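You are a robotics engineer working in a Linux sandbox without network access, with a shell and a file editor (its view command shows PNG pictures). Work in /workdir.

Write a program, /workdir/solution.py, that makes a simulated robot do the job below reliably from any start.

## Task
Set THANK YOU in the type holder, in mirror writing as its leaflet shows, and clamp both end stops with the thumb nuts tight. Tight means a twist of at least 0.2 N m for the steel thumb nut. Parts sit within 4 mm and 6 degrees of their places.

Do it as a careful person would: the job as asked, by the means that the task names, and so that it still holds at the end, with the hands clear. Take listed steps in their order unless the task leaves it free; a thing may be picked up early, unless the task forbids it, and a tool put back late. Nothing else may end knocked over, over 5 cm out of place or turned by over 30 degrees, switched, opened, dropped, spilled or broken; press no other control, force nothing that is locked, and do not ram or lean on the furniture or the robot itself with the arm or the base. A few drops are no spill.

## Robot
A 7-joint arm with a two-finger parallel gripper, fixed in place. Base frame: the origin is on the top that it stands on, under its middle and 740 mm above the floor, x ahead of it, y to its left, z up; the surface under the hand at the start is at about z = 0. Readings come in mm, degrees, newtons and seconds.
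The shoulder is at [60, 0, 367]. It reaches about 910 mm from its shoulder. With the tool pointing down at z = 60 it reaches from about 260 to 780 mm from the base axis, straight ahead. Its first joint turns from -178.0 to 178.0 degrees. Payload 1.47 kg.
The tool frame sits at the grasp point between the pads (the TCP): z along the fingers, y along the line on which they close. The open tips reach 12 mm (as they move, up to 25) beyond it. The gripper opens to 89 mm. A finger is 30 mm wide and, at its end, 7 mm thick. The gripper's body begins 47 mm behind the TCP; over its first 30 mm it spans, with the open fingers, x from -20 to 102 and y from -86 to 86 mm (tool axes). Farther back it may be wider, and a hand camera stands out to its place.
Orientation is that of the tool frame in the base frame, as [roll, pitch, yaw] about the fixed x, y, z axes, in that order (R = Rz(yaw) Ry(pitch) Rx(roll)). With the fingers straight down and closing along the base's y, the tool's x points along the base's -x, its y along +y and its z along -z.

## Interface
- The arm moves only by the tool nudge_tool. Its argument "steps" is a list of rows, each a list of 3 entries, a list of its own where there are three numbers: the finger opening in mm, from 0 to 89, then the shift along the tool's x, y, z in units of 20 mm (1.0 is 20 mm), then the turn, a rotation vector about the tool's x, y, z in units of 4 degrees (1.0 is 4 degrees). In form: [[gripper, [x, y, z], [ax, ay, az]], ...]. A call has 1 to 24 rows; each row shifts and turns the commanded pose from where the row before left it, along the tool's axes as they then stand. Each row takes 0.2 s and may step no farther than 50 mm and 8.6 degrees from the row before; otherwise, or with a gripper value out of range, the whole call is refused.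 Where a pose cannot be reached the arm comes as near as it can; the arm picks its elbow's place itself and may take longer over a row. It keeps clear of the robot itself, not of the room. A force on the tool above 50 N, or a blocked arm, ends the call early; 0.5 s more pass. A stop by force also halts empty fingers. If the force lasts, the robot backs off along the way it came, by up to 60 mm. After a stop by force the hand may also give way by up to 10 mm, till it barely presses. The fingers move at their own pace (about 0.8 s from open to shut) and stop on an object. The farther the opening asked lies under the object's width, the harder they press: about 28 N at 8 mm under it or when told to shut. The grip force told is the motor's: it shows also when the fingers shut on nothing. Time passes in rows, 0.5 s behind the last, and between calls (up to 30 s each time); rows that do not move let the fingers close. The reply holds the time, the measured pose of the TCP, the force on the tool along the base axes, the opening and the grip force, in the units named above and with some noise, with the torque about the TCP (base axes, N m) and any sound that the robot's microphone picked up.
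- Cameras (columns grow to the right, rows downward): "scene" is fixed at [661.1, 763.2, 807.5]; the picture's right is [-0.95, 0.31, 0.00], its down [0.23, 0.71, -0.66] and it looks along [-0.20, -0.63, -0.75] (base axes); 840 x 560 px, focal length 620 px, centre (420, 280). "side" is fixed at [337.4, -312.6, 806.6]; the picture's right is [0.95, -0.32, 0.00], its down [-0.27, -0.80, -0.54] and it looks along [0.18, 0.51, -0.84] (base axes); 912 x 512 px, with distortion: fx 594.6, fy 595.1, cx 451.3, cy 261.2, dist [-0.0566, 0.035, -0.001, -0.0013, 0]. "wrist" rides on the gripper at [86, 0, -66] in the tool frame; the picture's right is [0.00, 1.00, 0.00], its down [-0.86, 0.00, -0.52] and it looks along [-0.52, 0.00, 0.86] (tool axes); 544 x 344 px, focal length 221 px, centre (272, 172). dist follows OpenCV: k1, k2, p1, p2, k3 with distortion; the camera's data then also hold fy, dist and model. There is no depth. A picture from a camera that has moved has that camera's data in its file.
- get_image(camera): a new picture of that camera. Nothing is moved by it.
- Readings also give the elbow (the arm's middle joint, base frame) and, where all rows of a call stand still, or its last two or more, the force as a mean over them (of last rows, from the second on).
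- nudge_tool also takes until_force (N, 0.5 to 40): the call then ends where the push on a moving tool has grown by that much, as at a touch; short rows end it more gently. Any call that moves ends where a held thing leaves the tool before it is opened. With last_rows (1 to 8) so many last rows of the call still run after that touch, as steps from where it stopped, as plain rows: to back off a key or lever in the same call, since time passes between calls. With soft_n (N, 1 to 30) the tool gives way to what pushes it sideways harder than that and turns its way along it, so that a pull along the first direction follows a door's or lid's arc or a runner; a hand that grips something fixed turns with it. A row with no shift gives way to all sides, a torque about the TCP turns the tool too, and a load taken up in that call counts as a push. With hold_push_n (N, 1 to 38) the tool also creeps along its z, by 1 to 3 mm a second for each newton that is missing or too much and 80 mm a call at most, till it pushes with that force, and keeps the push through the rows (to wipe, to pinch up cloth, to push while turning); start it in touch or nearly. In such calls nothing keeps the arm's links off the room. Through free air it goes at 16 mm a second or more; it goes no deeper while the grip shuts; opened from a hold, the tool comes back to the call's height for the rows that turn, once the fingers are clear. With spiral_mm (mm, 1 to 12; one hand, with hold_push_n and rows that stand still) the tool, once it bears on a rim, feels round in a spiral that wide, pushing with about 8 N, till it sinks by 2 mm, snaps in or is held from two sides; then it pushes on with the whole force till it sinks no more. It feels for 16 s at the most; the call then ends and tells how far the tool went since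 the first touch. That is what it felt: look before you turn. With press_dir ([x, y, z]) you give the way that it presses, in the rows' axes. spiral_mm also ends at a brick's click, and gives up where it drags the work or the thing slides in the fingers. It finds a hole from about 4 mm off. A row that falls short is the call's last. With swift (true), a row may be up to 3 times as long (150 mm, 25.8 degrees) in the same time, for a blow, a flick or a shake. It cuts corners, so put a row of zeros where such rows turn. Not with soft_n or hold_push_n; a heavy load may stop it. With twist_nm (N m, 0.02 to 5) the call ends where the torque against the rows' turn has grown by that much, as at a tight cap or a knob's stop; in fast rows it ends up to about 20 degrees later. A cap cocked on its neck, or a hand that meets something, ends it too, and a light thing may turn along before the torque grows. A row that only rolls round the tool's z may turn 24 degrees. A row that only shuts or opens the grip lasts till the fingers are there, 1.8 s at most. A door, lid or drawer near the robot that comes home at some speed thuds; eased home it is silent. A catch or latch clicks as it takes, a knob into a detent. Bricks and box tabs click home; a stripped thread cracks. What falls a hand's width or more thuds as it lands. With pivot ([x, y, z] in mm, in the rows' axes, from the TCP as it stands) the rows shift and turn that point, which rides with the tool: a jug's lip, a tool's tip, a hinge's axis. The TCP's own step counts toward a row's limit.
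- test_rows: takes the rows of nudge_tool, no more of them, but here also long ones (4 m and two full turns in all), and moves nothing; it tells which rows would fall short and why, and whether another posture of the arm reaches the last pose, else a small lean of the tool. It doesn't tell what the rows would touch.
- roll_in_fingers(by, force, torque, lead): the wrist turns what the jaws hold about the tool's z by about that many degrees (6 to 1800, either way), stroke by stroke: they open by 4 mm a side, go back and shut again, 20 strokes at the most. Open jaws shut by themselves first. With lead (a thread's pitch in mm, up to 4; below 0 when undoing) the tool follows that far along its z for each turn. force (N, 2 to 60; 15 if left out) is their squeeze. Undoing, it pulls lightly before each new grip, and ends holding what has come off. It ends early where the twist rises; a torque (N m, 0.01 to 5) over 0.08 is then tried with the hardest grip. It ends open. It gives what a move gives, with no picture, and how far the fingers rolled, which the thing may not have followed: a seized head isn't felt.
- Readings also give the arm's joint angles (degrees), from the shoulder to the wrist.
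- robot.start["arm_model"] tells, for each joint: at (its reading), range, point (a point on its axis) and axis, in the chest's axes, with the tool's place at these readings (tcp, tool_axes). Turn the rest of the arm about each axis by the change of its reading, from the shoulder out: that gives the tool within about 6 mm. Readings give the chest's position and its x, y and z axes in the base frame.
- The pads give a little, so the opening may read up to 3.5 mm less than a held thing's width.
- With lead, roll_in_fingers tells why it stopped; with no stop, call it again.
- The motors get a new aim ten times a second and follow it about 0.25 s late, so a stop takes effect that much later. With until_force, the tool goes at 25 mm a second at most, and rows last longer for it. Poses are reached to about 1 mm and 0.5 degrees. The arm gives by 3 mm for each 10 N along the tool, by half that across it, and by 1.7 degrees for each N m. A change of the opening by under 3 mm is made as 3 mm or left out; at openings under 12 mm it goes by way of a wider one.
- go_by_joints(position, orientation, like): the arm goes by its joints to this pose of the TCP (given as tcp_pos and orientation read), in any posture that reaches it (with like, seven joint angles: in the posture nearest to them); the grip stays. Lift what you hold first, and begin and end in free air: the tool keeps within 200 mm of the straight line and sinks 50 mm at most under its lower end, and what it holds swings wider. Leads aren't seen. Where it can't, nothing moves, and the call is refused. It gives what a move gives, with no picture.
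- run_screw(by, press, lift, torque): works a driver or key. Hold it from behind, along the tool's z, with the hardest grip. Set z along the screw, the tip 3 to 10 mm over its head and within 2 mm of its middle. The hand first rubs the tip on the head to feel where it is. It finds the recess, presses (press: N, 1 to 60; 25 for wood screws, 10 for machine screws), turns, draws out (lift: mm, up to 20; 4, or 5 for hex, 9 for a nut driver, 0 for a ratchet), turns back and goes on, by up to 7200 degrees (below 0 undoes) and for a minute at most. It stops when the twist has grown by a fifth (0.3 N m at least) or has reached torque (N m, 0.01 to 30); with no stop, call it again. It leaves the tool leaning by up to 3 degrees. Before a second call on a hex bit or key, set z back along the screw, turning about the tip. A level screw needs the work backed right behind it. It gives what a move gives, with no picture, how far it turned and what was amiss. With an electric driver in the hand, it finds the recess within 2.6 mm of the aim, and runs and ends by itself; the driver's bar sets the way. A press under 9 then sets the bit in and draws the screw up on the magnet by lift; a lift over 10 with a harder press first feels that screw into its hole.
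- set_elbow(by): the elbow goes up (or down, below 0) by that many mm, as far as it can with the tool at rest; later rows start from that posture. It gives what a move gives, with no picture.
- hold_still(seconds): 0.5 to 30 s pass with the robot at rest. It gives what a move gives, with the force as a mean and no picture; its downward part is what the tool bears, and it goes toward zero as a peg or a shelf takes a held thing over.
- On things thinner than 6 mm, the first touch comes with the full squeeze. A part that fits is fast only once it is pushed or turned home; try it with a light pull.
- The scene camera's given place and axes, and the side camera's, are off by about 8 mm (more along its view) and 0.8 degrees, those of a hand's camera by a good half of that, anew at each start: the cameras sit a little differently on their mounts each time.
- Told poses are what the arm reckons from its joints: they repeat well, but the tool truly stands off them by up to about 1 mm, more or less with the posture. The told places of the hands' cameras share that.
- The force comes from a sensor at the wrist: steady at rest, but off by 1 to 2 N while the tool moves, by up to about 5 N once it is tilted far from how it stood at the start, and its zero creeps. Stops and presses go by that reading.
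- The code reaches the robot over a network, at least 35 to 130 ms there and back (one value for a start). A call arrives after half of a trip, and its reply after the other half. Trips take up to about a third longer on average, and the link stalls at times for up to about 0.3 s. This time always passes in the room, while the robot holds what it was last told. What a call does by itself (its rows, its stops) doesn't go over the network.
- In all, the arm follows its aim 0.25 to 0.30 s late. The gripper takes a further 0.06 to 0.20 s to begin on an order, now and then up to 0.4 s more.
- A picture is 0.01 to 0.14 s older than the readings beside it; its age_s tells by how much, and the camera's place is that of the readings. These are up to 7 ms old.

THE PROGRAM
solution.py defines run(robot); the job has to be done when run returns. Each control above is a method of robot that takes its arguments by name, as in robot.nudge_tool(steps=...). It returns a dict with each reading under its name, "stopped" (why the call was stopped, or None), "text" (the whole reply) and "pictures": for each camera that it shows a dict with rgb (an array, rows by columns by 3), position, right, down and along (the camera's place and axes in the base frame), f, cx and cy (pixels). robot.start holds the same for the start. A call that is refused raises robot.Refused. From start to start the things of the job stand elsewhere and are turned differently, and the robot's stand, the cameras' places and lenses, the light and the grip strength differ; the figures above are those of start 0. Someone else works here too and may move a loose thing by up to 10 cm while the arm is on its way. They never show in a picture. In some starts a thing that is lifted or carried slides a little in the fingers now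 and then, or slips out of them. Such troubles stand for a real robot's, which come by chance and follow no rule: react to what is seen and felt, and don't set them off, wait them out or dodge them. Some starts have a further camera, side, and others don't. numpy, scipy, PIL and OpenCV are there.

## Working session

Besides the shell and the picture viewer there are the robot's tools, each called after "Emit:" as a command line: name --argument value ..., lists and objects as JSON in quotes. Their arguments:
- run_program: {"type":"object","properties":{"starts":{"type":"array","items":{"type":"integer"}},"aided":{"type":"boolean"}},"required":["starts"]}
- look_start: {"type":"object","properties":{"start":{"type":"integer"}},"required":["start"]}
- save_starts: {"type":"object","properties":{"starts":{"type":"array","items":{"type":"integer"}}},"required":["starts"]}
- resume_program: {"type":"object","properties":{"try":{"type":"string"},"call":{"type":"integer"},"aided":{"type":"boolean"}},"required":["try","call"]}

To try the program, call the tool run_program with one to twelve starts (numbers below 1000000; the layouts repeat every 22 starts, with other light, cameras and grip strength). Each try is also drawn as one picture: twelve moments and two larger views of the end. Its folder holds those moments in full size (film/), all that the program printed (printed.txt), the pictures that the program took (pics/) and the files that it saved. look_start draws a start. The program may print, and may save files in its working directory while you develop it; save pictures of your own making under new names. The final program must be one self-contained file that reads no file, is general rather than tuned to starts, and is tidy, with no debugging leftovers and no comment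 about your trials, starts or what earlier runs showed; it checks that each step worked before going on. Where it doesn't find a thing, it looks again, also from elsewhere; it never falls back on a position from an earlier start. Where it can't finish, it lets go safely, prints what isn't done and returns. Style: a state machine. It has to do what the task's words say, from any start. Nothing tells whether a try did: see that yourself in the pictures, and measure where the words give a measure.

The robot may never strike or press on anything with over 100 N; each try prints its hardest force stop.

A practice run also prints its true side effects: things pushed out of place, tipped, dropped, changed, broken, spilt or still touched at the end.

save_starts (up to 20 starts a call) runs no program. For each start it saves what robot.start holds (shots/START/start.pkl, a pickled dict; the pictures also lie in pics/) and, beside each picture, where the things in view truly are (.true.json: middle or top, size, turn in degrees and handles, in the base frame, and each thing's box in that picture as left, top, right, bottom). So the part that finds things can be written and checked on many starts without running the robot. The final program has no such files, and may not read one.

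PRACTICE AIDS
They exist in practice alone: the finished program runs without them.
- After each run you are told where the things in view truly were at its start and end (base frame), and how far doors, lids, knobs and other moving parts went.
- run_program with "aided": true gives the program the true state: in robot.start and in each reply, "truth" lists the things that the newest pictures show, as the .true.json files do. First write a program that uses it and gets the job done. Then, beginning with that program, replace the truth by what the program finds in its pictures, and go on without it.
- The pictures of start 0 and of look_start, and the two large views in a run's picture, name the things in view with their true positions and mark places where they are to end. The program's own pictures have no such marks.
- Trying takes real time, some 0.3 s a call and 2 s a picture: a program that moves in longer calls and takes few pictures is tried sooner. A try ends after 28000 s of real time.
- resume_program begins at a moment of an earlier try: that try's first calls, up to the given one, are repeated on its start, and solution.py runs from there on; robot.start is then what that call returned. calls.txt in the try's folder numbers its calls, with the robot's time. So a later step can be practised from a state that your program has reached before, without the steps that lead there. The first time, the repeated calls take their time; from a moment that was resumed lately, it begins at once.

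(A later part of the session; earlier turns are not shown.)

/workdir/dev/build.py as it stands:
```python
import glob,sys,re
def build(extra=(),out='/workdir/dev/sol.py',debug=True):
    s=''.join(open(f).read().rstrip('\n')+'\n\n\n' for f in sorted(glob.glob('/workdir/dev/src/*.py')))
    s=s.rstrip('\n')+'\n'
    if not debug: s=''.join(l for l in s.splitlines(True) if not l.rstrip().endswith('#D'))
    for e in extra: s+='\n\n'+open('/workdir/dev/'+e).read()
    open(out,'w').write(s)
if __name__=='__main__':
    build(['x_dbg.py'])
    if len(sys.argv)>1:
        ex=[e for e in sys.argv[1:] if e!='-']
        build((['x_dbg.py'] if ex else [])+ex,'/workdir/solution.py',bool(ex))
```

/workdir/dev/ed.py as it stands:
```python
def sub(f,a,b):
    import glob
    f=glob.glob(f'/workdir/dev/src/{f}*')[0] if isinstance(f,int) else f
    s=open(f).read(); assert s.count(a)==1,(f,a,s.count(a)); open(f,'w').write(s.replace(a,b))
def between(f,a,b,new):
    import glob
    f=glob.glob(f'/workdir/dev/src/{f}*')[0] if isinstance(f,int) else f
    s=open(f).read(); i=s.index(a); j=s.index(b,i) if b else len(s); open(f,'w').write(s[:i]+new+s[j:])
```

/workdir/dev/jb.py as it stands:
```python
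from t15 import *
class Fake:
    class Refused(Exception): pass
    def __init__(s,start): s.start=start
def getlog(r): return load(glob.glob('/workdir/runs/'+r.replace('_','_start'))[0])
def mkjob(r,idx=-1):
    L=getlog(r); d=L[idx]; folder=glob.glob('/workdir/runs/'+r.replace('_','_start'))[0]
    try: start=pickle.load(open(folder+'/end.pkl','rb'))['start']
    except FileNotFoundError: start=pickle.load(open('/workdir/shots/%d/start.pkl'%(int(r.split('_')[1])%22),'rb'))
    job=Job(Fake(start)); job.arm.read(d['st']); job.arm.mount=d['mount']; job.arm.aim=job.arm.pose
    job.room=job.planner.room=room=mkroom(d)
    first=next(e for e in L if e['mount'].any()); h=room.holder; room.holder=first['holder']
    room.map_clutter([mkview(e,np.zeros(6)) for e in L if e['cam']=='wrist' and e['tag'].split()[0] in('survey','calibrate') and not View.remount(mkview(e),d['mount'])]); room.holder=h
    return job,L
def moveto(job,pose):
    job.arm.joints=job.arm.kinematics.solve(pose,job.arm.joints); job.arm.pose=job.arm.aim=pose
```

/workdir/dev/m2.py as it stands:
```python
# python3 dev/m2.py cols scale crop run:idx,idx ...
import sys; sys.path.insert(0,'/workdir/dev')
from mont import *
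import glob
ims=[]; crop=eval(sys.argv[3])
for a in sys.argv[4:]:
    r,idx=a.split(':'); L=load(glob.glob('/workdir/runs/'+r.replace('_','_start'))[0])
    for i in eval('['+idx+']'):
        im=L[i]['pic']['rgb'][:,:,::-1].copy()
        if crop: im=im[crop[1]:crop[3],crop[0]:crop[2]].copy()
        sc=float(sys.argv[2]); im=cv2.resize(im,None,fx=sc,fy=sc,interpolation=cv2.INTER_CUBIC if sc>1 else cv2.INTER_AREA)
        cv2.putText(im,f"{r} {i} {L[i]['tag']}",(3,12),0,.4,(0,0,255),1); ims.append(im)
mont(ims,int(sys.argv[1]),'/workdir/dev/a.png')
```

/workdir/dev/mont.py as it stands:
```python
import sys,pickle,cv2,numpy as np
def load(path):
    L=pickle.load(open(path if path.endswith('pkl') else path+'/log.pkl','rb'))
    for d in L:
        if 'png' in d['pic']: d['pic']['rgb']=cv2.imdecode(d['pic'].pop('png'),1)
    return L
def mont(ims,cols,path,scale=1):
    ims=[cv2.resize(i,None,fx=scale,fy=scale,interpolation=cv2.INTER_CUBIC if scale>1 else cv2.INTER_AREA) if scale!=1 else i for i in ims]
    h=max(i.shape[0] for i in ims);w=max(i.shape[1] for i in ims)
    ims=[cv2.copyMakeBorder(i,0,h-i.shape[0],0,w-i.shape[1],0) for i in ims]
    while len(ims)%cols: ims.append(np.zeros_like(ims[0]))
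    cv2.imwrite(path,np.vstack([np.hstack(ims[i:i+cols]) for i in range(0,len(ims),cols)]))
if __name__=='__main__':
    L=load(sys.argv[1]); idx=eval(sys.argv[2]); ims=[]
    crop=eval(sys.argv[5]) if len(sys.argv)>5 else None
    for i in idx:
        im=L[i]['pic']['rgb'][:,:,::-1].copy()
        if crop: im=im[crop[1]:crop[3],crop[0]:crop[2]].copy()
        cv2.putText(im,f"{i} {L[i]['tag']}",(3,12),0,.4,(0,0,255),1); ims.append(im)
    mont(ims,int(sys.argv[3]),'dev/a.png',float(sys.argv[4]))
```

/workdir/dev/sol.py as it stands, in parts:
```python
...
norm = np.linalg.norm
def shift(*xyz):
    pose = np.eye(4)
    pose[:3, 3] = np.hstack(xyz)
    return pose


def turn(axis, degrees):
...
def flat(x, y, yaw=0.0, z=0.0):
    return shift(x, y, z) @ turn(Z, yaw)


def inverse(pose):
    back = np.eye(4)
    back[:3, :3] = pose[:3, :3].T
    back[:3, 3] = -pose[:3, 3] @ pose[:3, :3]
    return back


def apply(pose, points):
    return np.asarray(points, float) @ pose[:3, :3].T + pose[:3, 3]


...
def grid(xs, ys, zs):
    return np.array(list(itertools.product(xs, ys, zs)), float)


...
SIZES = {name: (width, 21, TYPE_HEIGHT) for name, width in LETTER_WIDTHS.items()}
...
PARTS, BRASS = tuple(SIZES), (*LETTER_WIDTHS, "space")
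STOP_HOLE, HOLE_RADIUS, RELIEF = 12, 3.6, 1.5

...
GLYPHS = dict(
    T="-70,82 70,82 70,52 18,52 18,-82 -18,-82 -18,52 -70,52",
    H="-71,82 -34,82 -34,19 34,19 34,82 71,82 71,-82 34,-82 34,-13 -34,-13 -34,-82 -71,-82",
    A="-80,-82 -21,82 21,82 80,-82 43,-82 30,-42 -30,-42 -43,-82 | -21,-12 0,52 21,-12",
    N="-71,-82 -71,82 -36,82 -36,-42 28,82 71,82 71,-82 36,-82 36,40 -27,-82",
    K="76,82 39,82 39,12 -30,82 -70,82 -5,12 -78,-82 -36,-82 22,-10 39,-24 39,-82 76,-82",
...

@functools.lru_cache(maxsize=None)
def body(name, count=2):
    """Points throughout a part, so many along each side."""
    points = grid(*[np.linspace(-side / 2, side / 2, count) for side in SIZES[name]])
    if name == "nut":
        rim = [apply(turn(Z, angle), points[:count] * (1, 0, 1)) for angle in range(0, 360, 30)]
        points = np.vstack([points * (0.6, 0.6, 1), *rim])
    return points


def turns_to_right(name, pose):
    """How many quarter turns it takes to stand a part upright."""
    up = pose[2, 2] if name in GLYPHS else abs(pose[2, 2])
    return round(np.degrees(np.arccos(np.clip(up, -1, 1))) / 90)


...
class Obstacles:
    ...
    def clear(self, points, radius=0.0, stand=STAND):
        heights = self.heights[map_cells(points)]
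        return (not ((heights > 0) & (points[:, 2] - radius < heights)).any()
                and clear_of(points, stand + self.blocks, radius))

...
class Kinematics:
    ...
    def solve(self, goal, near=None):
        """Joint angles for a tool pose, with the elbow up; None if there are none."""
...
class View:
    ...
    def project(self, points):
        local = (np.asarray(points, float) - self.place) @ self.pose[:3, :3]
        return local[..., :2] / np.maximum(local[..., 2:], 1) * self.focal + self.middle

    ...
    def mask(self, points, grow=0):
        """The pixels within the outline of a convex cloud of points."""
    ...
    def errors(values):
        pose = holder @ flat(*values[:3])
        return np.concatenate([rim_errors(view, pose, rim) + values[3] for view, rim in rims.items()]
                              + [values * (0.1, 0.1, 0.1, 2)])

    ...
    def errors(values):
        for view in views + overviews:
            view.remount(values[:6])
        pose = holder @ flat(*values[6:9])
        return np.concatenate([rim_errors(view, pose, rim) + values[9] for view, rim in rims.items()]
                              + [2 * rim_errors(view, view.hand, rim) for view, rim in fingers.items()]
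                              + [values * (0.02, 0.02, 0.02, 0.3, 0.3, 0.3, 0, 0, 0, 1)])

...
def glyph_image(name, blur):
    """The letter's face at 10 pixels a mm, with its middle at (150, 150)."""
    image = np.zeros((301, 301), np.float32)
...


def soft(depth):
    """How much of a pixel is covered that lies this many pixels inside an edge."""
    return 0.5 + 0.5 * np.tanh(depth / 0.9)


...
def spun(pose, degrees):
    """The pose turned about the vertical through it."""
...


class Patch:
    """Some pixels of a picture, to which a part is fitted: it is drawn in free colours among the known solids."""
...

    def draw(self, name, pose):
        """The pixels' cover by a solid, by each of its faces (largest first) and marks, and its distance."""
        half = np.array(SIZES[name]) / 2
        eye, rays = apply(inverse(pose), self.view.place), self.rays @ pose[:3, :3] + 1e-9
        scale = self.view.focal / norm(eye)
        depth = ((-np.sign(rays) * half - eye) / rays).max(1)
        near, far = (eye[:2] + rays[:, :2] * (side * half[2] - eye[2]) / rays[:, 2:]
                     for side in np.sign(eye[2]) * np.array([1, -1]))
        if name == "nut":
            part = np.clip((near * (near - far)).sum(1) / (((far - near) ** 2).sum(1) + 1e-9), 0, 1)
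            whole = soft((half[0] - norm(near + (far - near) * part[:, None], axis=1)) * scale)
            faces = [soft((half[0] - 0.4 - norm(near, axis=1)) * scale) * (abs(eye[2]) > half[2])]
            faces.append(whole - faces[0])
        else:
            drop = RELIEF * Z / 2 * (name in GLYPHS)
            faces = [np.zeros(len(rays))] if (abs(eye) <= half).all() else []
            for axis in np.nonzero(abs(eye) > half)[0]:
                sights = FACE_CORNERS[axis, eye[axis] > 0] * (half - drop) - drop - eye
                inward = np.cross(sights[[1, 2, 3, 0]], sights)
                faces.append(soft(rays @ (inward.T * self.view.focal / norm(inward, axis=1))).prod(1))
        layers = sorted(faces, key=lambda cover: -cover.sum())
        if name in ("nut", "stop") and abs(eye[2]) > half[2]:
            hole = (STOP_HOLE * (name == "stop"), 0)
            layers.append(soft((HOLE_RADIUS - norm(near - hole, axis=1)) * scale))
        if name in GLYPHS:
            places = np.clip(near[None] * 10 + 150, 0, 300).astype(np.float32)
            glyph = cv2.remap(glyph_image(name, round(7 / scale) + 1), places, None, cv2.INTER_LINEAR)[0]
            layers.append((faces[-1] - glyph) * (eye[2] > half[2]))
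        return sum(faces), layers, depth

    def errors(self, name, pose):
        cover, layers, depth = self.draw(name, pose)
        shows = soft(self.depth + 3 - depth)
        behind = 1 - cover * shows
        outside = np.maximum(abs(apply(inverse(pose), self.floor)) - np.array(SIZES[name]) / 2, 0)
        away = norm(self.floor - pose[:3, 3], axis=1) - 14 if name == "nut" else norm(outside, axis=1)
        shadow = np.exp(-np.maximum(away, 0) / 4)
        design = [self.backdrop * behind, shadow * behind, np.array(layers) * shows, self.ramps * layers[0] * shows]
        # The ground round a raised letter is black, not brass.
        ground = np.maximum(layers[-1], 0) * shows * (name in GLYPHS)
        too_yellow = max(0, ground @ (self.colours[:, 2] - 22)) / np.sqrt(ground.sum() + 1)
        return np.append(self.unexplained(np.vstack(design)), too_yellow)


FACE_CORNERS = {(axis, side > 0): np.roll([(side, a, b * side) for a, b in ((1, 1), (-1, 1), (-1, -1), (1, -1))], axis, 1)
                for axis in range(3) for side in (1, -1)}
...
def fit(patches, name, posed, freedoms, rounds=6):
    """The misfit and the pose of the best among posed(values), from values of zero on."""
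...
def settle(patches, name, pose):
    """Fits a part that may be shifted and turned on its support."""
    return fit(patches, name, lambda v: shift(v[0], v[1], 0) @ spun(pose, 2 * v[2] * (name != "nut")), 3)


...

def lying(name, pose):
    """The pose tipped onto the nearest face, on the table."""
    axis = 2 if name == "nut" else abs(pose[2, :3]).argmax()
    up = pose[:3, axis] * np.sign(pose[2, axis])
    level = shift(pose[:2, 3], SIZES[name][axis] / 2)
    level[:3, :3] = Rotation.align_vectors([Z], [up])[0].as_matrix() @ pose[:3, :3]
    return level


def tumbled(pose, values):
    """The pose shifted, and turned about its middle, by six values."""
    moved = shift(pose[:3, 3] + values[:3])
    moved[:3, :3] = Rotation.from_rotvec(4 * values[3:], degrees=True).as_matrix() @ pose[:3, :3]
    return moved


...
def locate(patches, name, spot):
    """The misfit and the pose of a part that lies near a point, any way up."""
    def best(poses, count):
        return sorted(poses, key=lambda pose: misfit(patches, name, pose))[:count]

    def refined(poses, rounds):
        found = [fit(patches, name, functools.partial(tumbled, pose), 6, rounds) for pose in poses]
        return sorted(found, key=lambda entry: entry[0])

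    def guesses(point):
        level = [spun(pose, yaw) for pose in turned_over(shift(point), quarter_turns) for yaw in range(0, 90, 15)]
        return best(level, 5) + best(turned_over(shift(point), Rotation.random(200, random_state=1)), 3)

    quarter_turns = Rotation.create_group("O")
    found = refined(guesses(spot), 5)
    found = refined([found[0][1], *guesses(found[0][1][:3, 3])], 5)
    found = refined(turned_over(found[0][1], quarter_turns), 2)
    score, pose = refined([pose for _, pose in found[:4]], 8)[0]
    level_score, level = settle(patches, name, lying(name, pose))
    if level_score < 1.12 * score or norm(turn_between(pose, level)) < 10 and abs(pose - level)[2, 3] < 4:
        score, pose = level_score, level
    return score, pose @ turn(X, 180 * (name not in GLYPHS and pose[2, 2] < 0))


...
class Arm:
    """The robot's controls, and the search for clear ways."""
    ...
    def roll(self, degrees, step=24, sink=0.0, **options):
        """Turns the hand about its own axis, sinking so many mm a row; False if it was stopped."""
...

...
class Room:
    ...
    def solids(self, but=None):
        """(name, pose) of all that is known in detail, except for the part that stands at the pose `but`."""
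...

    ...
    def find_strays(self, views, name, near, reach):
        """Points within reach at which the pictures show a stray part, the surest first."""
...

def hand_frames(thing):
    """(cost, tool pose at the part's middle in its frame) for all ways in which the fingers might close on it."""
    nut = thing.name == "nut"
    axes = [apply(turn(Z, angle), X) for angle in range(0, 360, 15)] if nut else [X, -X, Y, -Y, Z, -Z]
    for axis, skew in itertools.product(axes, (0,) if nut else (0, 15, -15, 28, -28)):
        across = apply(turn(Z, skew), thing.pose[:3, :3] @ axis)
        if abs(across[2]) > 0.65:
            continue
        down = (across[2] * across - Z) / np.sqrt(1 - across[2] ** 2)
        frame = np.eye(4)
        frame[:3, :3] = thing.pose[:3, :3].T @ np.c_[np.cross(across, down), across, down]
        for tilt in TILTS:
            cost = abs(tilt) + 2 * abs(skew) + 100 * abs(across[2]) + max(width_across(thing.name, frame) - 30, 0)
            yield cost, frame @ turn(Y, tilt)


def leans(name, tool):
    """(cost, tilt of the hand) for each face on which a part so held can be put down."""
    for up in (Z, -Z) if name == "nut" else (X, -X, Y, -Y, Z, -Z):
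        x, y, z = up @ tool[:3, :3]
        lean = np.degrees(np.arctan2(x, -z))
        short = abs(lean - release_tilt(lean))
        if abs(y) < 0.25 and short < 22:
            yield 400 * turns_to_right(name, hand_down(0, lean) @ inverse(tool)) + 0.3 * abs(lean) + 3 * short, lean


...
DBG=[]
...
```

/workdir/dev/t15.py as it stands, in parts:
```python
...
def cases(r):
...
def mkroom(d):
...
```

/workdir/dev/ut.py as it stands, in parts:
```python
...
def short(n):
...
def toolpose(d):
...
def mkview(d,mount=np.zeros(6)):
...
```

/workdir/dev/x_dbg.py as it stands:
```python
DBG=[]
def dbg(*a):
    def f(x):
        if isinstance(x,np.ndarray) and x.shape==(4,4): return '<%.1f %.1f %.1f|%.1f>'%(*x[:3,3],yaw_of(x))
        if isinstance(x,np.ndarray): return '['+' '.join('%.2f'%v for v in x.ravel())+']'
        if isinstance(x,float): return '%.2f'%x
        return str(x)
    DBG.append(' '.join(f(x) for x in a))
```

```bash
cd /workdir; grep -n "" runs/037_start62/dbg.txt | awk -F: '$1>300' | grep -v "stray\|:choose\|:inspect\|things" | cut -c1-170 | grep -n -A70 "height" | cut -d: -f2- | sed 's/^[0-9]*-//' | head -110
```

```text
621:  height -0.01
check nut <68.0 410.0 108.1|-150.6>
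  pic 156 call 610
search nut <68.0 410.0 108.1|-150.6>
  pic 157 call 612
  pic 158 call 614
  pic 159 call 616
  pic 160 call 618
  pic 161 call 620
  pic 162 call 622
  pic 163 call 624
examine nut <433.1 -191.5 330.4|62.9>
  pic 164 call 626
  pic 165 call 628
  pic 166 call 630
! examined nut <239.7 83.6 6.5|37.0> [0.00 -0.00 1.00] 0.68 3
  look at <237.5 82.3 10.0|0.0> 1
  pic 167 call 632
    read T <247.5 82.8 11.5|-178.4> 0.54 0.58
  look at <247.2 84.2 10.0|0.0> 1
  pic 168 call 634
    read T <247.1 83.1 11.5|-176.8> 0.57 0.59
  look at <247.2 84.2 10.0|0.0> 2
  pic 169 call 636
    read T <239.1 82.4 11.5|4.8> 0.66 0.69
  look at <247.2 84.2 10.0|0.0> 3
  pic 170 call 638
    read T <247.2 83.1 11.5|-177.8> 0.72 0.75
search nut <270.6 123.7 67.8|-119.5>
  pic 171 call 640
  pic 172 call 642
  pic 173 call 644
  pic 174 call 646
  pic 175 call 648
  pic 176 call 650
  pic 177 call 652
examine nut <433.3 -190.7 329.7|62.8>
  pic 178 call 654
  pic 179 call 656
  pic 180 call 658
! examined nut <239.9 83.4 6.5|-28.9> [0.00 -0.00 1.00] 0.68 3
  look at <249.1 76.3 10.0|0.0> 1
  pic 181 call 660
  look at <249.1 76.3 10.0|0.0> 2
  pic 182 call 662
  look at <249.1 76.3 10.0|0.0> 3
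  pic 183 call 664
approach nut <272.6 116.5 67.5|-120.1>
! 12 the nut cannot be reached
search nut <272.6 116.5 67.5|-120.1>
  pic 184 call 666
  pic 185 call 668
examine nut <275.0 107.7 196.0|34.8>
  pic 186 call 670
  pic 187 call 672
  pic 188 call 674
! examined nut <241.1 82.3 6.5|-106.7> [0.00 0.00 1.00] 0.70 3
approach nut <234.9 88.2 103.7|-10.2>
  pic 189 call 677
  measured 0.66 <-1.4 -1.9 0.0|-0.0> False 42.00 -15.00
! 12 the nut is no longer where it was seen
search nut <260.1 76.3 79.6|-16.5>
  pic 190 call 679
  pic 191 call 681
examine nut <248.0 143.4 190.7|-96.2>
  pic 192 call 683
  pic 193 call 685
  pic 194 call 687
! examined nut <240.4 82.6 6.5|-52.1> [-0.00 -0.00 1.00] 0.67 3
approach nut <253.3 77.1 97.1|143.7>
  pic 195 call 689
```

```bash
cd /workdir; python3 - <<'E'
import sys; sys.path.insert(0,'/workdir/dev')
from jb import *
L=getlog('037_62'); last=None
for i,d in enumerate(L):
    for t in d['truth'] or []:
        if 'nut' in t['name'] and norm(np.array(t['centre'][:2])-(255,83))<40 and (t['centre'],t['tilt'])!=last:
            last=(t['centre'],t['tilt']); print(i,d['tag'],t)
E
grep -n "" runs/037_start62/dbg.txt | grep "!\|things" | head -60 | cut -c1-250
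```

```text
0 survey None {'name': 'steel thumb nut', 'centre': [261.0, 83.0, 7.0], 'size': [26.0, 26.0, 13.0], 'yaw': -89.0, 'tilt': 0, 'foot_top_z': [0.0, 13.0]}
92 search nut {'name': 'steel thumb nut', 'centre': [244.0, 83.0, 13.0], 'size': [26.0, 26.0, 13.0], 'yaw': -89.0, 'tilt': 90, 'foot_top_z': [0.0, 26.0]}
54:  things stop[307, 352] Y[256, 500] K[239, 640] E[220, 566] U[327, 607] T[53, 525] A[-15, 617] N[300, 204] nut[382, 276] H[276, 29] V[150, 40] space[336, 80] nut[262, 83] stop[155, 108] R[220, -20] O[259, -32]
65:! 0 the T slipped out of the fingers
77:! examined T <78.4 483.1 11.5|98.3> [0.00 -0.00 1.00] 0.23 3
79:  things stop[307, 352] Y[256, 500] K[239, 640] E[220, 566] U[327, 607] A[-15, 617] N[300, 204] nut[382, 276] H[276, 29] V[150, 40] space[336, 80] nut[262, 83] stop[155, 108] R[220, -20] O[259, -32] T[78, 483]
179:! 5 the space has slid in the fingers
189:! examined space <224.9 424.6 9.5|130.9> [0.00 -0.00 1.00] 0.15 3
191:  things stop[307, 352] Y[256, 500] E[220, 566] U[327, 607] nut[382, 276] V[150, 40] nut[262, 83] stop[155, 108] R[220, -20] O[259, -32] space[225, 425]
231:! 7 the O lies awkwardly
241:! examined O <349.8 -25.5 11.5|-120.0> [0.00 -0.00 1.00] 0.21 3
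243:  things stop[307, 352] E[220, 566] U[327, 607] nut[382, 276] V[150, 40] nut[262, 83] stop[155, 108] R[220, -20] O[350, -25]
271:! 8 the U has slid in the fingers
282:! examined U <351.4 199.8 11.5|159.9> [-0.00 0.00 1.00] 0.21 3
284:  things stop[307, 352] E[220, 566] nut[382, 276] V[150, 40] nut[262, 83] stop[155, 108] R[220, -20] U[351, 200]
323:! felt stop [-1.42 0.33 -0.83] None
333:! 10 the stop lies awkwardly
344:! examined stop <299.5 150.0 7.5|-150.9> [-0.00 0.00 1.00] 0.27 3
346:  things E[220, 566] nut[382, 276] V[150, 40] nut[262, 83] R[220, -20] stop[300, 150]
372:! 11 the nut slipped out of the fingers
384:! examined nut <240.5 82.8 6.5|-142.3> [0.00 0.00 1.00] 0.75 3
392:  things E[220, 566] nut[382, 276] V[150, 40] R[220, -20] nut[240, 83] None[107, 13]
402:! 11 the nut is no longer where it was seen
419:! examined nut <244.8 81.8 6.5|37.0> [-0.00 0.00 1.00] 0.74 3
421:  things E[220, 566] nut[382, 276] V[150, 40] R[220, -20] None[107, 13] nut[245, 82]
426:! 11 the nut is no longer where it was seen
436:! examined nut <239.6 84.0 6.5|156.6> [0.00 0.00 1.00] 0.69 3
438:  things E[220, 566] nut[382, 276] V[150, 40] R[220, -20] None[107, 13] nut[240, 84]
443:! 11 the nut is no longer where it was seen
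457:! examined nut <242.9 82.5 6.5|-167.7> [-0.00 0.00 1.00] 0.75 3
458:! examined nut <242.5 82.1 6.5|-6.3> [0.00 -0.00 1.00] 0.75 3
460:  things E[220, 566] nut[382, 276] V[150, 40] R[220, -20] None[107, 13] nut[243, 82]
465:! 11 the nut is no longer where it was seen
483:! examined nut <242.3 81.5 6.5|-70.3> [0.00 -0.00 1.00] 0.67 3
485:  things E[220, 566] nut[382, 276] V[150, 40] R[220, -20] None[107, 13] nut[242, 82]
490:! 11 the nut is no longer where it was seen
500:! examined nut <240.0 82.9 6.5|-156.5> [-0.00 0.00 1.00] 0.68 3
502:  things E[220, 566] nut[382, 276] V[150, 40] R[220, -20] None[107, 13] nut[240, 83]
507:! 11 the nut is no longer where it was seen
519:! examined nut <240.0 83.4 6.5|-92.2> [0.00 0.00 1.00] 0.68 3
521:  things E[220, 566] nut[382, 276] V[150, 40] R[220, -20] None[107, 13] nut[240, 83]
526:! 11 the nut is no longer where it was seen
538:! examined nut <246.2 84.2 16.3|63.1> [0.79 -0.54 0.30] 0.62 3
539:! examined nut <243.3 83.0 6.5|-18.4> [0.00 -0.00 1.00] 0.72 3
547:  things E[220, 566] nut[382, 276] V[150, 40] R[220, -20] None[107, 13] nut[243, 83] None[90, 160]
552:! 11 the nut is no longer where it was seen
563:! examined nut <246.1 84.0 18.7|-88.7> [-0.34 0.93 0.11] 0.67 3
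564:! examined nut <244.2 85.2 23.3|-83.1> [-0.03 -1.00 0.05] 0.64 3
567:! 11 the nut was not found
595:  things E[220, 566] nut[382, 276] V[150, 40] R[220, -20] None[107, 13] None[240, 82] None[248, 83]
641:! examined nut <239.7 83.6 6.5|37.0> [0.00 -0.00 1.00] 0.68 3
659:  things E[220, 566] V[150, 40] R[220, -20] None[107, 13] None[247, 84]
675:! examined nut <239.9 83.4 6.5|-28.9> [0.00 -0.00 1.00] 0.68 3
686:  things E[220, 566] V[150, 40] R[220, -20] None[107, 13] nut[240, 83] None[249, 76]
689:! 12 the nut cannot be reached
699:! examined nut <241.1 82.3 6.5|-106.7> [0.00 0.00 1.00] 0.70 3
701:  things E[220, 566] V[150, 40] R[220, -20] None[107, 13] nut[241, 82]
706:! 12 the nut is no longer where it was seen
716:! examined nut <240.4 82.6 6.5|-52.1> [-0.00 -0.00 1.00] 0.67 3
718:  things E[220, 566] V[150, 40] R[220, -20] None[107, 13] nut[240, 83]
723:! 12 the nut has moved
727:! 12 the nut is no longer where it was seen
```

```bash
cd /workdir; grep -n "" runs/037_start62/dbg.txt | sed -n '360,386p' | cut -c1-170;  python3 dev/m2.py 6 2 "(212,40,332,160)" 037_62:94,95,96,100,101,102,158+6,165,166,167,168,169
```

```text
360:  down [-0.10 0.26 -0.28] [-0.90 -0.50 -0.30]
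361:check stop <215.8 238.8 92.8|131.1>
362:  pic 89 call 331
363:choose stop <215.8 238.8 92.8|131.1>
364:approach nut <215.8 238.8 92.8|131.1>
365:  pic 90 call 334
366:  measured 0.21 <0.3 0.9 0.0|0.0> True 42.00 0
367:take nut <262.8 83.0 79.2|90.1>
368:  pic 91 call 338
369:  gripped 0.10 0.51 [0.04 0.12 0.00]
370:  stopped nudge_tool stopped in row 4: the held thing left the tool; the commanded  [261.1, 83.4, 73.0] [-0.6, -0.3, 0.5]
371:lost nut <261.1 83.4 73.0|90.0>
372:! 11 the nut slipped out of the fingers
373:search nut <260.8 83.3 103.4|90.1>
374:  pic 92 call 343
375:  pic 93 call 345
376:  stray [244.48 81.98 18.00] 1.35
377:  stray [126.68 36.38 40.00] 0.90
378:  stray [107.68 -5.42 7.00] 0.88
379:examine nut <261.2 83.1 200.3|-14.9>
380:  pic 94 call 347
381:  pic 95 call 349
382:  pic 96 call 351
383:  stray [242.88 82.78 18.00] 1.69
384:! examined nut <240.5 82.8 6.5|-142.3> [0.00 0.00 1.00] 0.75 3
385:inspect nut <238.1 92.1 96.9|-59.9>
386:  look at <106.7 12.6 10.0|0.0> 1
```

View /workdir/dev/a.png

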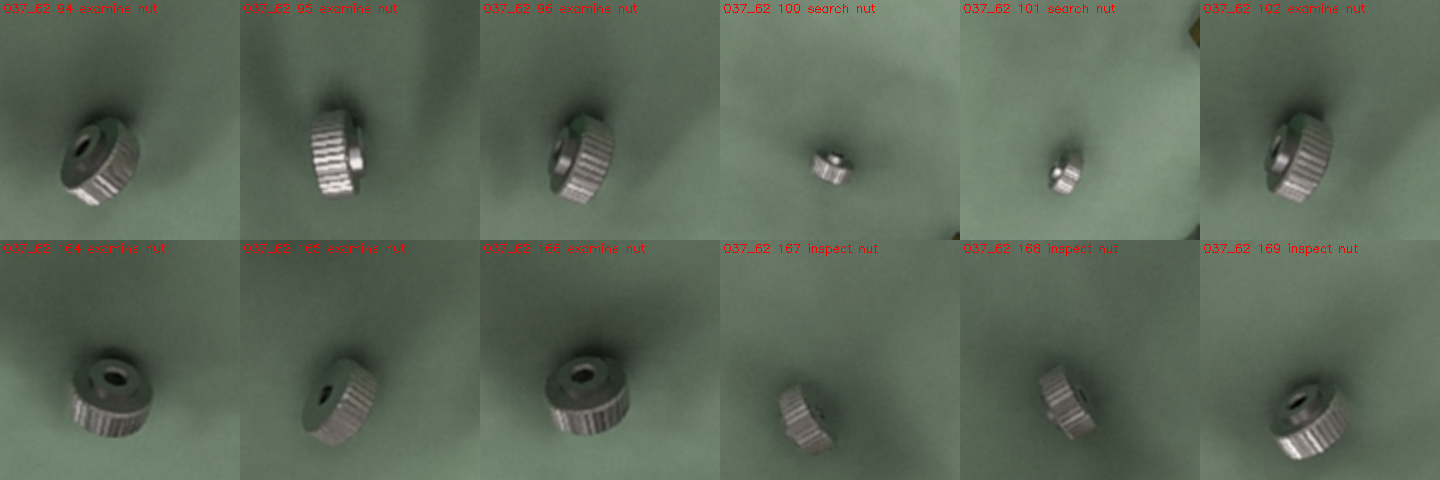

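```bash
cd /workdir/dev; python3 - <<'E'
from ed import *
sub(20,'STOP_HOLE, HOLE_RADIUS, RELIEF = 12, 3.6, 1.5','''EITHER_WAY_UP = ("space", "stop")
STOP_HOLE, HOLE_RADIUS, RELIEF = 12, 3.6, 1.5
COLLAR_RADIUS, COLLAR_HEIGHT = 7, 3  # under the nut's knurled disc''')
between(20,"def turns_to_right(name, pose):",None,'''def uprightness(name, pose):
    return abs(pose[2, 2]) if name in EITHER_WAY_UP else pose[2, 2]


def turns_to_right(name, pose):
    """How many quarter turns it takes to stand a part upright."""
    return round(np.degrees(np.arccos(np.clip(uprightness(name, pose), -1, 1))) / 90)


class Thing:
    """A loose thing; its name is None until it has been seen from close by."""

    def __init__(self, name, pose):
        self.name, self.pose = name, pose
        self.looks = 0

    def standing(self):
        """True if it stands on the table the right way up."""
        return uprightness(self.name, self.pose) > 0.999 and abs(self.pose[2, 3] - SIZES[self.name][2] / 2) < 1


''')
between(50,"    def draw(self, name, pose):","    def errors(self, name, pose):",'''    def cover_by(self, pose, points):
        """The pixels' cover by the outline of a convex cloud of points."""
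        corners = self.view.project(apply(pose, points))
        corners = corners[cv2.convexHull(corners.astype(np.float32), returnPoints=False)[:, 0]]
        inward = (np.roll(corners, -1, 0) - corners)[:, ::-1] * (-1, 1)
        inward /= norm(inward, axis=1, keepdims=True) + 1e-9
        return soft((self.pixels @ inward.T - (corners * inward).sum(1)).min(1))

    def draw_nut(self, pose, eye):
        """The pixels' cover by the nut's rim, collar and face."""
        radius, _, top = np.array(SIZES["nut"]) / 2
        under = COLLAR_HEIGHT - top
        disc = self.cover_by(pose, circles(radius, under, top))
        collar = self.cover_by(pose, circles(COLLAR_RADIUS, -top, under)) * (1 - disc * (eye[2] > under))
        face = self.cover_by(pose, circles(radius - 0.4, top if eye[2] > top else under)) * (not under <= eye[2] <= top)
        return [(disc - face) * (1 - collar), collar, face * (1 - collar)]

    def draw(self, name, pose):
        """The pixels' cover by a solid, by each of its faces (largest first) and marks, and its distance."""
        half = np.array(SIZES[name]) / 2
        eye, rays = apply(inverse(pose), self.view.place), self.rays @ pose[:3, :3] + 1e-9
        scale = self.view.focal / norm(eye)
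        depth = ((-np.sign(rays) * half - eye) / rays).max(1)
        on_top = eye[:2] + rays[:, :2] * (np.sign(eye[2]) * half[2] - eye[2]) / rays[:, 2:]
        if name == "nut":
            faces = self.draw_nut(pose, eye)
        else:
            drop = RELIEF * Z / 2 * (name in GLYPHS)
            faces = [np.zeros(len(rays))] if (abs(eye) <= half).all() else []
            for axis in np.nonzero(abs(eye) > half)[0]:
                sights = FACE_CORNERS[axis, eye[axis] > 0] * (half - drop) - drop - eye
                inward = np.cross(sights[[1, 2, 3, 0]], sights)
                faces.append(soft(rays @ (inward.T * self.view.focal / norm(inward, axis=1))).prod(1))
        layers = sorted(faces, key=lambda cover: -cover.sum())
        if name in ("nut", "stop") and abs(eye[2]) > half[2]:
            hole = (STOP_HOLE * (name == "stop"), 0)
            layers.append(soft((HOLE_RADIUS - norm(on_top - hole, axis=1)) * scale))
        if name in GLYPHS:
            places = np.clip(on_top[None] * 10 + 150, 0, 300).astype(np.float32)
            glyph = cv2.remap(glyph_image(name, round(7 / scale) + 1), places, None, cv2.INTER_LINEAR)[0]
            layers.append((faces[-1] - glyph) * (eye[2] > half[2]))
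        return sum(faces), layers, depth

''')
sub(50,'''def soft(depth):''','''@functools.lru_cache(maxsize=None)
def circles(radius, *heights):
    return np.vstack([apply(turn(Z, angle), grid((radius,), (0,), heights)) for angle in range(0, 360, 15)])


def soft(depth):''')
sub(50,'''        away = norm(self.floor - pose[:3, 3], axis=1) - 14 if name == "nut" else norm(outside, axis=1)
''','''        away = norm(self.floor - pose[:3, 3], axis=1) - 14 if name == "nut" else norm(outside, axis=1)
''')
sub(50,'''    return fit(patches, name, lambda v: shift(v[0], v[1], 0) @ spun(pose, 2 * v[2] * (name != "nut")), 3)''',
'''    turns = name != "nut" or abs(pose[2, 2]) < 0.9
    return fit(patches, name, lambda v: shift(v[0], v[1], 0) @ spun(pose, 2 * v[2] * turns), 3)''')
between(55,"def lying(name, pose):","def tumbled(",'''def lying(name, pose):
    """The pose tipped onto the nearest face, on the table."""
    axis = abs(pose[2, :3]).argmax()
    up = pose[:3, axis] * np.sign(pose[2, axis])
    level = shift(pose[:2, 3], SIZES[name][axis] / 2)
    level[:3, :3] = Rotation.align_vectors([Z], [up])[0].as_matrix() @ pose[:3, :3]
    return level


''')
sub(55,'''    level_score, level = settle(patches, name, lying(name, pose))
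''','''    if name == "nut":
        # It is round, so its y may as well be level.
        pose = pose @ turn(Z, np.degrees(np.arctan2(pose[2, 1], pose[2, 0])))
    level_score, level = settle(patches, name, lying(name, pose))
''')
sub(55,"180 * (name not in GLYPHS and pose[2, 2] < 0)","180 * (name in EITHER_WAY_UP and pose[2, 2] < 0)")
sub(70,'''def hand_frames(thing):
    """(cost, tool pose at the part's middle in its frame) for all ways in which the fingers might close on it."""
    nut = thing.name == "nut"
    axes = [apply(turn(Z, angle), X) for angle in range(0, 360, 15)] if nut else [X, -X, Y, -Y, Z, -Z]
    for axis, skew in itertools.product(axes, (0,) if nut else (0, 15, -15, 28, -28)):
''','''def sides(name):
    """The directions, in a part's frame, in which it has a face or a rim."""
    return [*circles(1, 0), Z, -Z] if name == "nut" else [X, -X, Y, -Y, Z, -Z]


def hand_frames(thing):
    """(cost, tool pose at the part's middle in its frame) for all ways in which the fingers might close on it."""
    for axis, skew in itertools.product(sides(thing.name), (0,) if thing.name == "nut" else (0, 15, -15, 28, -28)):
''')
sub(70,'''    for up in (Z, -Z) if name == "nut" else (X, -X, Y, -Y, Z, -Z):''','''    for up in sides(name):''')
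E
python3 build.py; cat > t37.py <<'E'
from t15 import *
import sol
for r in sys.argv[1:]:
    for i,ds in cases(r):
        name=ds[0]['tag'].split()[1]
        if name!='nut': continue
        room=mkroom(ds[0]); views=[mkview(d,d['mount']) for d in ds]
        rays=[(v.place,apply(toolpose(d),apply(turn(Y,-18),Z))-toolpose(d)[:3,3]) for v,d in zip(views,ds)]; A=sum(np.eye(3)-np.outer(r,r) for p,r in rays); b=sum((np.eye(3)-np.outer(r,r))@p for p,r in rays); g=apply(toolpose(ds[0]),Arm.CAMERA+140*apply(turn(Y,-18),Z)); aim=np.linalg.solve(A+1e-3*np.eye(3),b+1e-3*g)
        ts=[t for d in ds for t in d['truth'] if short(t['name'])=='nut']
        t0=time.time(); spot=(room.find_strays(views,name,aim,40)+[aim])[0]; sol.DBG.clear()
        t=min(ts,key=lambda t:norm(np.array(t['centre'])-spot))
        ball = spot + (norm(SIZES[name]) / 2 + 4) * Rotation.create_group("I").apply((0.36, 0.48, 0.8))
        patches=[Patch(v,v.mask(ball),room.solids()) for v in views]
        score,pose=locate(patches,name,spot); fl=settle(patches,name,pose@turn(X,180))[0]
        print(r,i,'score %.2f flipped %.2f'%(score,fl),'err',(pose[:3,3]-t['centre']).round(1),'axis',pose[:3,2],'true tilt',t['tilt'],'t %.1f'%(time.time()-t0),flush=True)
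E
grep -l "examined nut" ../runs/0[23]*/dbg.txt | tr '\n' ' '; timeout 400 python3 t37.py 037_62
```

```text
../runs/024_start25/dbg.txt ../runs/025_start0/dbg.txt ../runs/026_start0/dbg.txt ../runs/026_start15/dbg.txt ../runs/026_start4/dbg.txt ../runs/033_start45/dbg.txt ../runs/033_start47/dbg.txt ../runs/033_start56/dbg.txt ../runs/033_start57/dbg.txt ../runs/036_start64/dbg.txt ../runs/037_start62/dbg.txt 037_62 94 score 0.63 flipped 0.57 err [-0.5  2.8  0. ] axis [ 0.95 -0.31  0.  ] true tilt 90 t 8.7
037_62 102 score 0.58 flipped 0.62 err [ 0.9 -0.1  0. ] axis [-1.   -0.02  0.  ] true tilt 90 t 9.4
037_62 108 score 0.63 flipped 0.70 err [1.7 1.6 7.4] axis [ 0.48 -0.22 -0.85] true tilt 90 t 9.4
037_62 114 score 0.57 flipped 0.58 err [ 0.9 -0.8  0. ] axis [-1.   -0.04 -0.  ] true tilt 90 t 8.2
037_62 120 score 0.57 flipped 0.58 err [ 1.5 -0.6  0. ] axis [-1.   -0.08  0.  ] true tilt 90 t 8.8
037_62 126 score 0.63 flipped 0.68 err [1.5 2.2 6.9] axis [ 0.47 -0.26 -0.84] true tilt 90 t 8.4
037_62 132 score 0.56 flipped 0.51 err [-1.6 -0.2  0. ] axis [1.   0.05 0.  ] true tilt 90 t 7.9
037_62 138 score 0.64 flipped 0.70 err [1.5 3.7 6.3] axis [ 0.54 -0.42 -0.73] true tilt 90 t 7.7
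037_62 144 score 0.58 flipped 0.61 err [ 1.6 -0.4  0. ] axis [-0.99 -0.12 -0.  ] true tilt 90 t 9.2
037_62 164 score 0.51 flipped 0.57 err [ 1.3 -0.   0. ] axis [-1.   -0.08 -0.  ] true tilt 90 t 9.3
037_62 178 score 0.58 flipped 0.53 err [-1.8 -0.2  0. ] axis [1.   0.04 0.  ] true tilt 90 t 8.0
037_62 186 score 0.63 flipped 0.68 err [1.3 3.3 6.3] axis [ 0.5  -0.4  -0.77] true tilt 90 t 6.8
037_62 192 score 0.57 flipped 0.54 err [-2.  -0.5  0. ] axis [1.   0.05 0.  ] true tilt 90 t 8.0
037_62 199 score 0.58 flipped 0.53 err [-1.9 -0.1  0. ] axis [ 1.    0.04 -0.  ] true tilt 90 t 8.3
037_62 205 score 0.57 flipped 0.59 err [ 0.7 -0.6  0. ] axis [-1.   -0.03 -0.  ] true tilt 90 t 7.9
037_62 211 score 0.65 flipped 0.71 err [1.5 1.2 7.2] axis [ 0.53 -0.14 -0.84] true tilt 90 t 7.5
037_62 214 score 0.85 flipped 0.86 err [   4.6 -168.7  -26.5] axis [-0. -0.  1.] true tilt 0 t 6.9
037_62 227 score 0.56 flipped 0.56 err [-2.  -0.5  0. ] axis [1.   0.02 0.  ] true tilt 90 t 7.4
037_62 230 score 1.05 flipped 1.08 err [-16.2 156.2  12.9] axis [-0.94 -0.14  0.31] true tilt 90 t 7.9
037_62 233 score 0.97 flipped 0.97 err [-37.3 172.6   0. ] axis [ 0.77  0.64 -0.  ] true tilt 90 t 7.6
037_62 236 score 0.91 flipped 0.88 err [-18.9 182.4   0. ] axis [-0.81 -0.58  0.  ] true tilt 90 t 8.0
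037_62 239 score 0.87 flipped 0.88 err [-49.5 150.    0. ] axis [ 0.65  0.76 -0.  ] true tilt 90 t 7.9
037_62 249 score 0.62 flipped 0.53 err [0.  1.7 0. ] axis [ 0.98 -0.18  0.  ] true tilt 90 t 6.5
037_62 252 score 1.00 flipped 1.00 err [ 126.  -140.8  -26.5] axis [-0. -0. -1.] true tilt 0 t 8.9
037_62 255 score 0.96 flipped 0.96 err [ 80.2 -42.9 -26.5] axis [ 0.  0. -1.] true tilt 0 t 8.3
037_62 258 score 1.13 flipped 1.05 err [-19.1 152.6   0. ] axis [-0.99  0.16  0.  ] true tilt 90 t 8.0
037_62 261 score 0.98 flipped 0.98 err [-39.3 169.4   0. ] axis [ 0.57  0.82 -0.  ] true tilt 90 t 8.1
037_62 264 score 0.88 flipped 0.88 err [-16.6 181.5   0. ] axis [ 0.72  0.7  -0.  ] true tilt 90 t 7.3
037_62 267 score 0.96 flipped 0.98 err [-47.3 150.3   0. ] axis [ 0.76  0.65 -0.  ] true tilt 90 t 7.9
037_62 277 score 0.58 flipped 0.51 err [-1.7 -0.   0. ] axis [ 1.    0.02 -0.  ] true tilt 90 t 8.1
037_62 285 score 0.65 flipped 0.70 err [1.2 2.4 6.5] axis [ 0.48 -0.3  -0.82] true tilt 90 t 7.0
037_62 291 score 0.65 flipped 0.62 err [-0.2  2.6  0. ] axis [ 0.96 -0.29 -0.  ] true tilt 90 t 8.1
037_62 297 score 0.58 flipped 0.69 err [-2.3  1.1  5.2] axis [-0.57 -0.22 -0.79] true tilt 90 t 7.4
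037_62 300 score 0.91 flipped 0.94 err [-92.1 -44.9  -5.1] axis [-0.31 -0.59 -0.74] true tilt 90 t 5.0
037_62 312 score 0.71 flipped 0.55 err [0.3 0.6 0. ] axis [ 0.99 -0.16  0.  ] true tilt 90 t 7.8
037_62 315 score 0.98 flipped 0.96 err [-13.1 152.8   0. ] axis [ 0.72  0.69 -0.  ] true tilt 90 t 8.4
037_62 318 score 0.92 flipped 0.92 err [-29.5 172.9  -6.5] axis [-0. -0. -1.] true tilt 90 t 7.9
037_62 321 score 0.96 flipped 0.98 err [ -7.8 172.6   0. ] axis [ 0.76  0.65 -0.  ] true tilt 90 t 7.9
037_62 324 score 0.97 flipped 0.97 err [-50.2 149.5   0. ] axis [-0.79 -0.62 -0.  ] true tilt 90 t 8.0
037_62 334 score 0.58 flipped 0.52 err [-1.5  0.   0. ] axis [ 1.    0.02 -0.  ] true tilt 90 t 8.0
037_62 350 score 0.56 flipped 0.50 err [-1.6 -0.2  0. ] axis [ 1.    0.02 -0.  ] true tilt 90 t 7.3
037_62 358 score 0.59 flipped 0.56 err [-0.5  1.4  0. ] axis [-0.98 -0.2  -0.  ] true tilt 90 t 7.7
037_62 368 score 0.66 flipped 0.58 err [-0.6  1.3  0. ] axis [ 0.97 -0.23  0.  ] true tilt 90 t 7.4
037_62 374 score 0.66 flipped 0.71 err [1.4 0.8 7.4] axis [ 0.49 -0.14 -0.86] true tilt 90 t 6.6
037_62 387 score 0.65 flipped 0.72 err [1.4 1.  7.4] axis [ 0.52 -0.17 -0.84] true tilt 90 t 8.0
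037_62 390 score 0.99 flipped 0.99 err [ 44.7 -37.1 -20. ] axis [ 0.7   0.71 -0.  ] true tilt 0 t 8.6
037_62 393 score 0.74 flipped 0.85 err [-112.9 -355.5  -11.5] axis [-0.04 -0.69  0.72] true tilt 90 t 7.8
037_62 396 score 0.90 flipped 0.90 err [-24.5 152.1   0. ] axis [-0.89 -0.46 -0.  ] true tilt 90 t 8.4
037_62 399 score 0.95 flipped 0.95 err [-47.4 176.    0. ] axis [-0.76  0.65 -0.  ] true tilt 90 t 8.6
```

```bash
cd /workdir/dev; cat > t38.py <<'E'
from t15 import *
L=load('/workdir/runs/037_start62'); ims=[]
for i in (94,164):
    ds=L[i:i+3]; room=mkroom(ds[0]); views=[mkview(d,d['mount']) for d in ds]; name='nut'; spot=np.array([244,83,13.])
    ball = spot + (norm(SIZES[name]) / 2 + 4) * Rotation.create_group("I").apply((0.36, 0.48, 0.8))
    patches=[Patch(v,v.mask(ball),room.solids()) for v in views]
    res=[settle(patches,name,shift(spot)@turn(Y,s)) for s in (90,-90)]; print([(round(s,3),p[:3,3],p[:3,2]) for s,p in res])
    pose=min(res,key=lambda e:e[0])[1]
    for p in patches:
        px=p.pixels.astype(int); c=px.mean(0).astype(int)
        def img(vals):
            o=np.zeros((444+100,644,3),np.uint8); o[px[:,1]+50,px[:,0]+50]=np.clip(vals,0,255); return cv2.resize(o[c[1]+10:c[1]+90,c[0]+10:c[0]+90],None,fx=3,fy=3,interpolation=0)
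        e=p.errors(name,pose)[:-1].reshape(-1,3); cover,layers,_=p.draw(name,pose)
        ims+=[img(p.view.rgb[px[:,1],px[:,0],::-1]*1.5),img(128+8*(p.colours-p.colours.mean(0))),img(np.array(layers[:3]).T*255),img(128+8*e)]
mont(ims,8,'/workdir/dev/a.png')
E
python3 t38.py
```

```text
[(np.float64(0.645), array([243.91,  84.48,  13.  ]), array([ 0.99, -0.13,  0.  ])), (np.float64(0.578), array([244.96,  83.76,  13.  ]), array([-1.  ,  0.01,  0.  ]))]
[(np.float64(0.531), array([242.12,  82.72,  13.  ]), array([1.  , 0.05, 0.  ])), (np.float64(0.482), array([245.26,  82.93,  13.  ]), array([-1.  , -0.08,  0.  ]))]
```

View /workdir/dev/a.png

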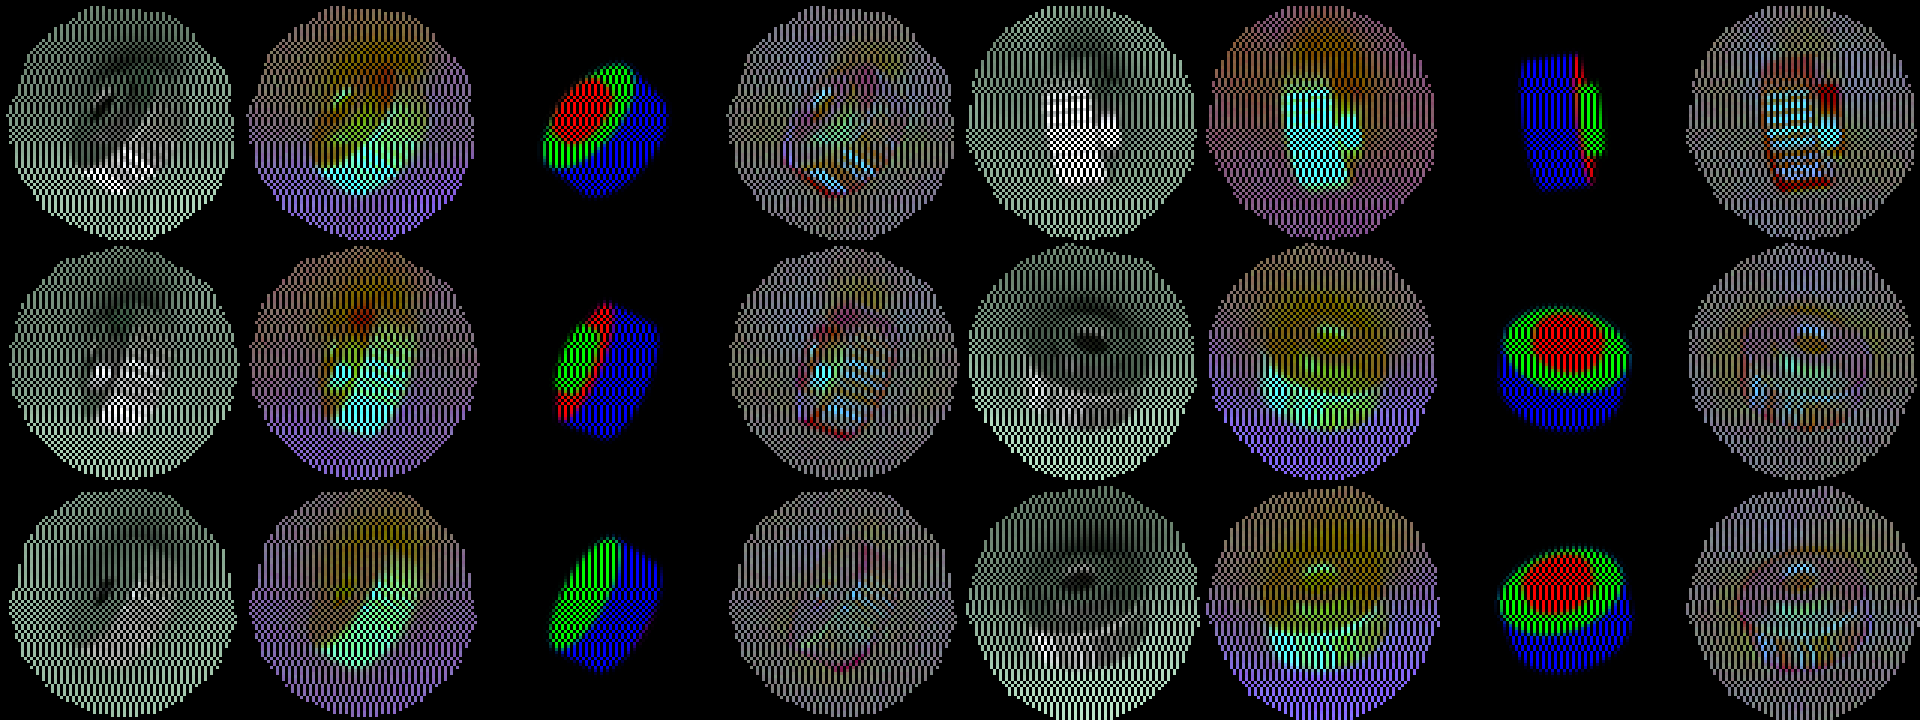

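```bash
cd /workdir/dev; python3 - <<'E'
from ed import *
between(50,'''        """The pixels' cover by the nut's rim, collar and face."""''',"    def draw(self, name, pose):",'''        """The pixels' cover by the nut's rim, by the wall of its collar, and by its flats."""
        radius, _, top = np.array(SIZES["nut"]) / 2
        under = COLLAR_HEIGHT - top
        disc = self.cover_by(pose, circles(radius, under, top))
        face = self.cover_by(pose, circles(radius - 0.4, top if eye[2] > top else under)) * (not under <= eye[2] <= top)
        collar = self.cover_by(pose, circles(COLLAR_RADIUS, -top, under)) * (1 - disc * (eye[2] > under))
        foot = self.cover_by(pose, circles(COLLAR_RADIUS, -top)) * (eye[2] < -top)
        return [(disc - face) * (1 - collar), collar - foot, face * (1 - collar) + foot]

''')
between(50,'''        outside = np.maximum(abs(apply(inverse(pose), self.floor))''',"        design = [self.backdrop",'''        floor = abs(apply(inverse(pose), self.floor))
        if name == "nut":
            floor = np.c_[norm(floor[:, :2], axis=1), 0 * floor[:, 1], floor[:, 2]]
        shadow = np.exp(-norm(np.maximum(floor - np.array(SIZES[name]) / 2, 0), axis=1) / 4)
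''')
between(55,'''    if name == "nut":
        # It is round''',"    if level_score < 1.12",'''    rests = []
    if name == "nut":
        # It is round, so its y may as well be level; and it shows so little contrast that all its rests are tried.
        pose = pose @ turn(Z, np.degrees(np.arctan2(pose[2, 1], pose[2, 0])))
        on_rim = (lying(name, flat(*pose[:2, 3], yaw) @ turn(Y, 90)) for yaw in range(0, 360, 15))
        rests = [rest @ turn(X, flip) for rest in [flat(*pose[:2, 3]), *best(on_rim, 3)] for flip in (0, 180)]
    level_score, level = min((settle(patches, name, lying(name, rest)) for rest in [pose, *rests]),
                             key=lambda entry: entry[0])
''')
E
python3 build.py; sed -i 's/        t=min(ts,key=lambda t:norm(np.array(t\[.centre.\])-spot))/        t=min(ts,key=lambda t:norm(np.array(t["centre"])-spot))\n        if norm(spot-t["centre"])>25 or (r=="037_62" and i>170): continue/' t37.py; (timeout 500 python3 t37.py 037_62 > o0.txt 2>&1 &); timeout 500 python3 t37.py 024_25 025_0 026_0 026_15 026_4 033_45 033_47 033_56 033_57 036_64 > o1.txt 2>&1; cat o0.txt o1.txt
```

```text
037_62 94 score 0.57 flipped 0.64 err [1.1 0.9 0. ] axis [-1.    0.03  0.  ] true tilt 90 t 21.1
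024_25 91 score 0.38 flipped 0.41 err [ 0.9 -0.4 -0.5] axis [-0.  0.  1.] true tilt 0 t 19.5
025_0 182 score 0.36 flipped 0.42 err [-0.3 -0.2 -2.8] axis [ 0.05 -0.02  1.  ] true tilt 0 t 18.3
Traceback (most recent call last):
  File "/workdir/dev/t37.py", line 11, in <module>
    t=min(ts,key=lambda t:norm(np.array(t["centre"])-spot))
ValueError: min() iterable argument is empty
```

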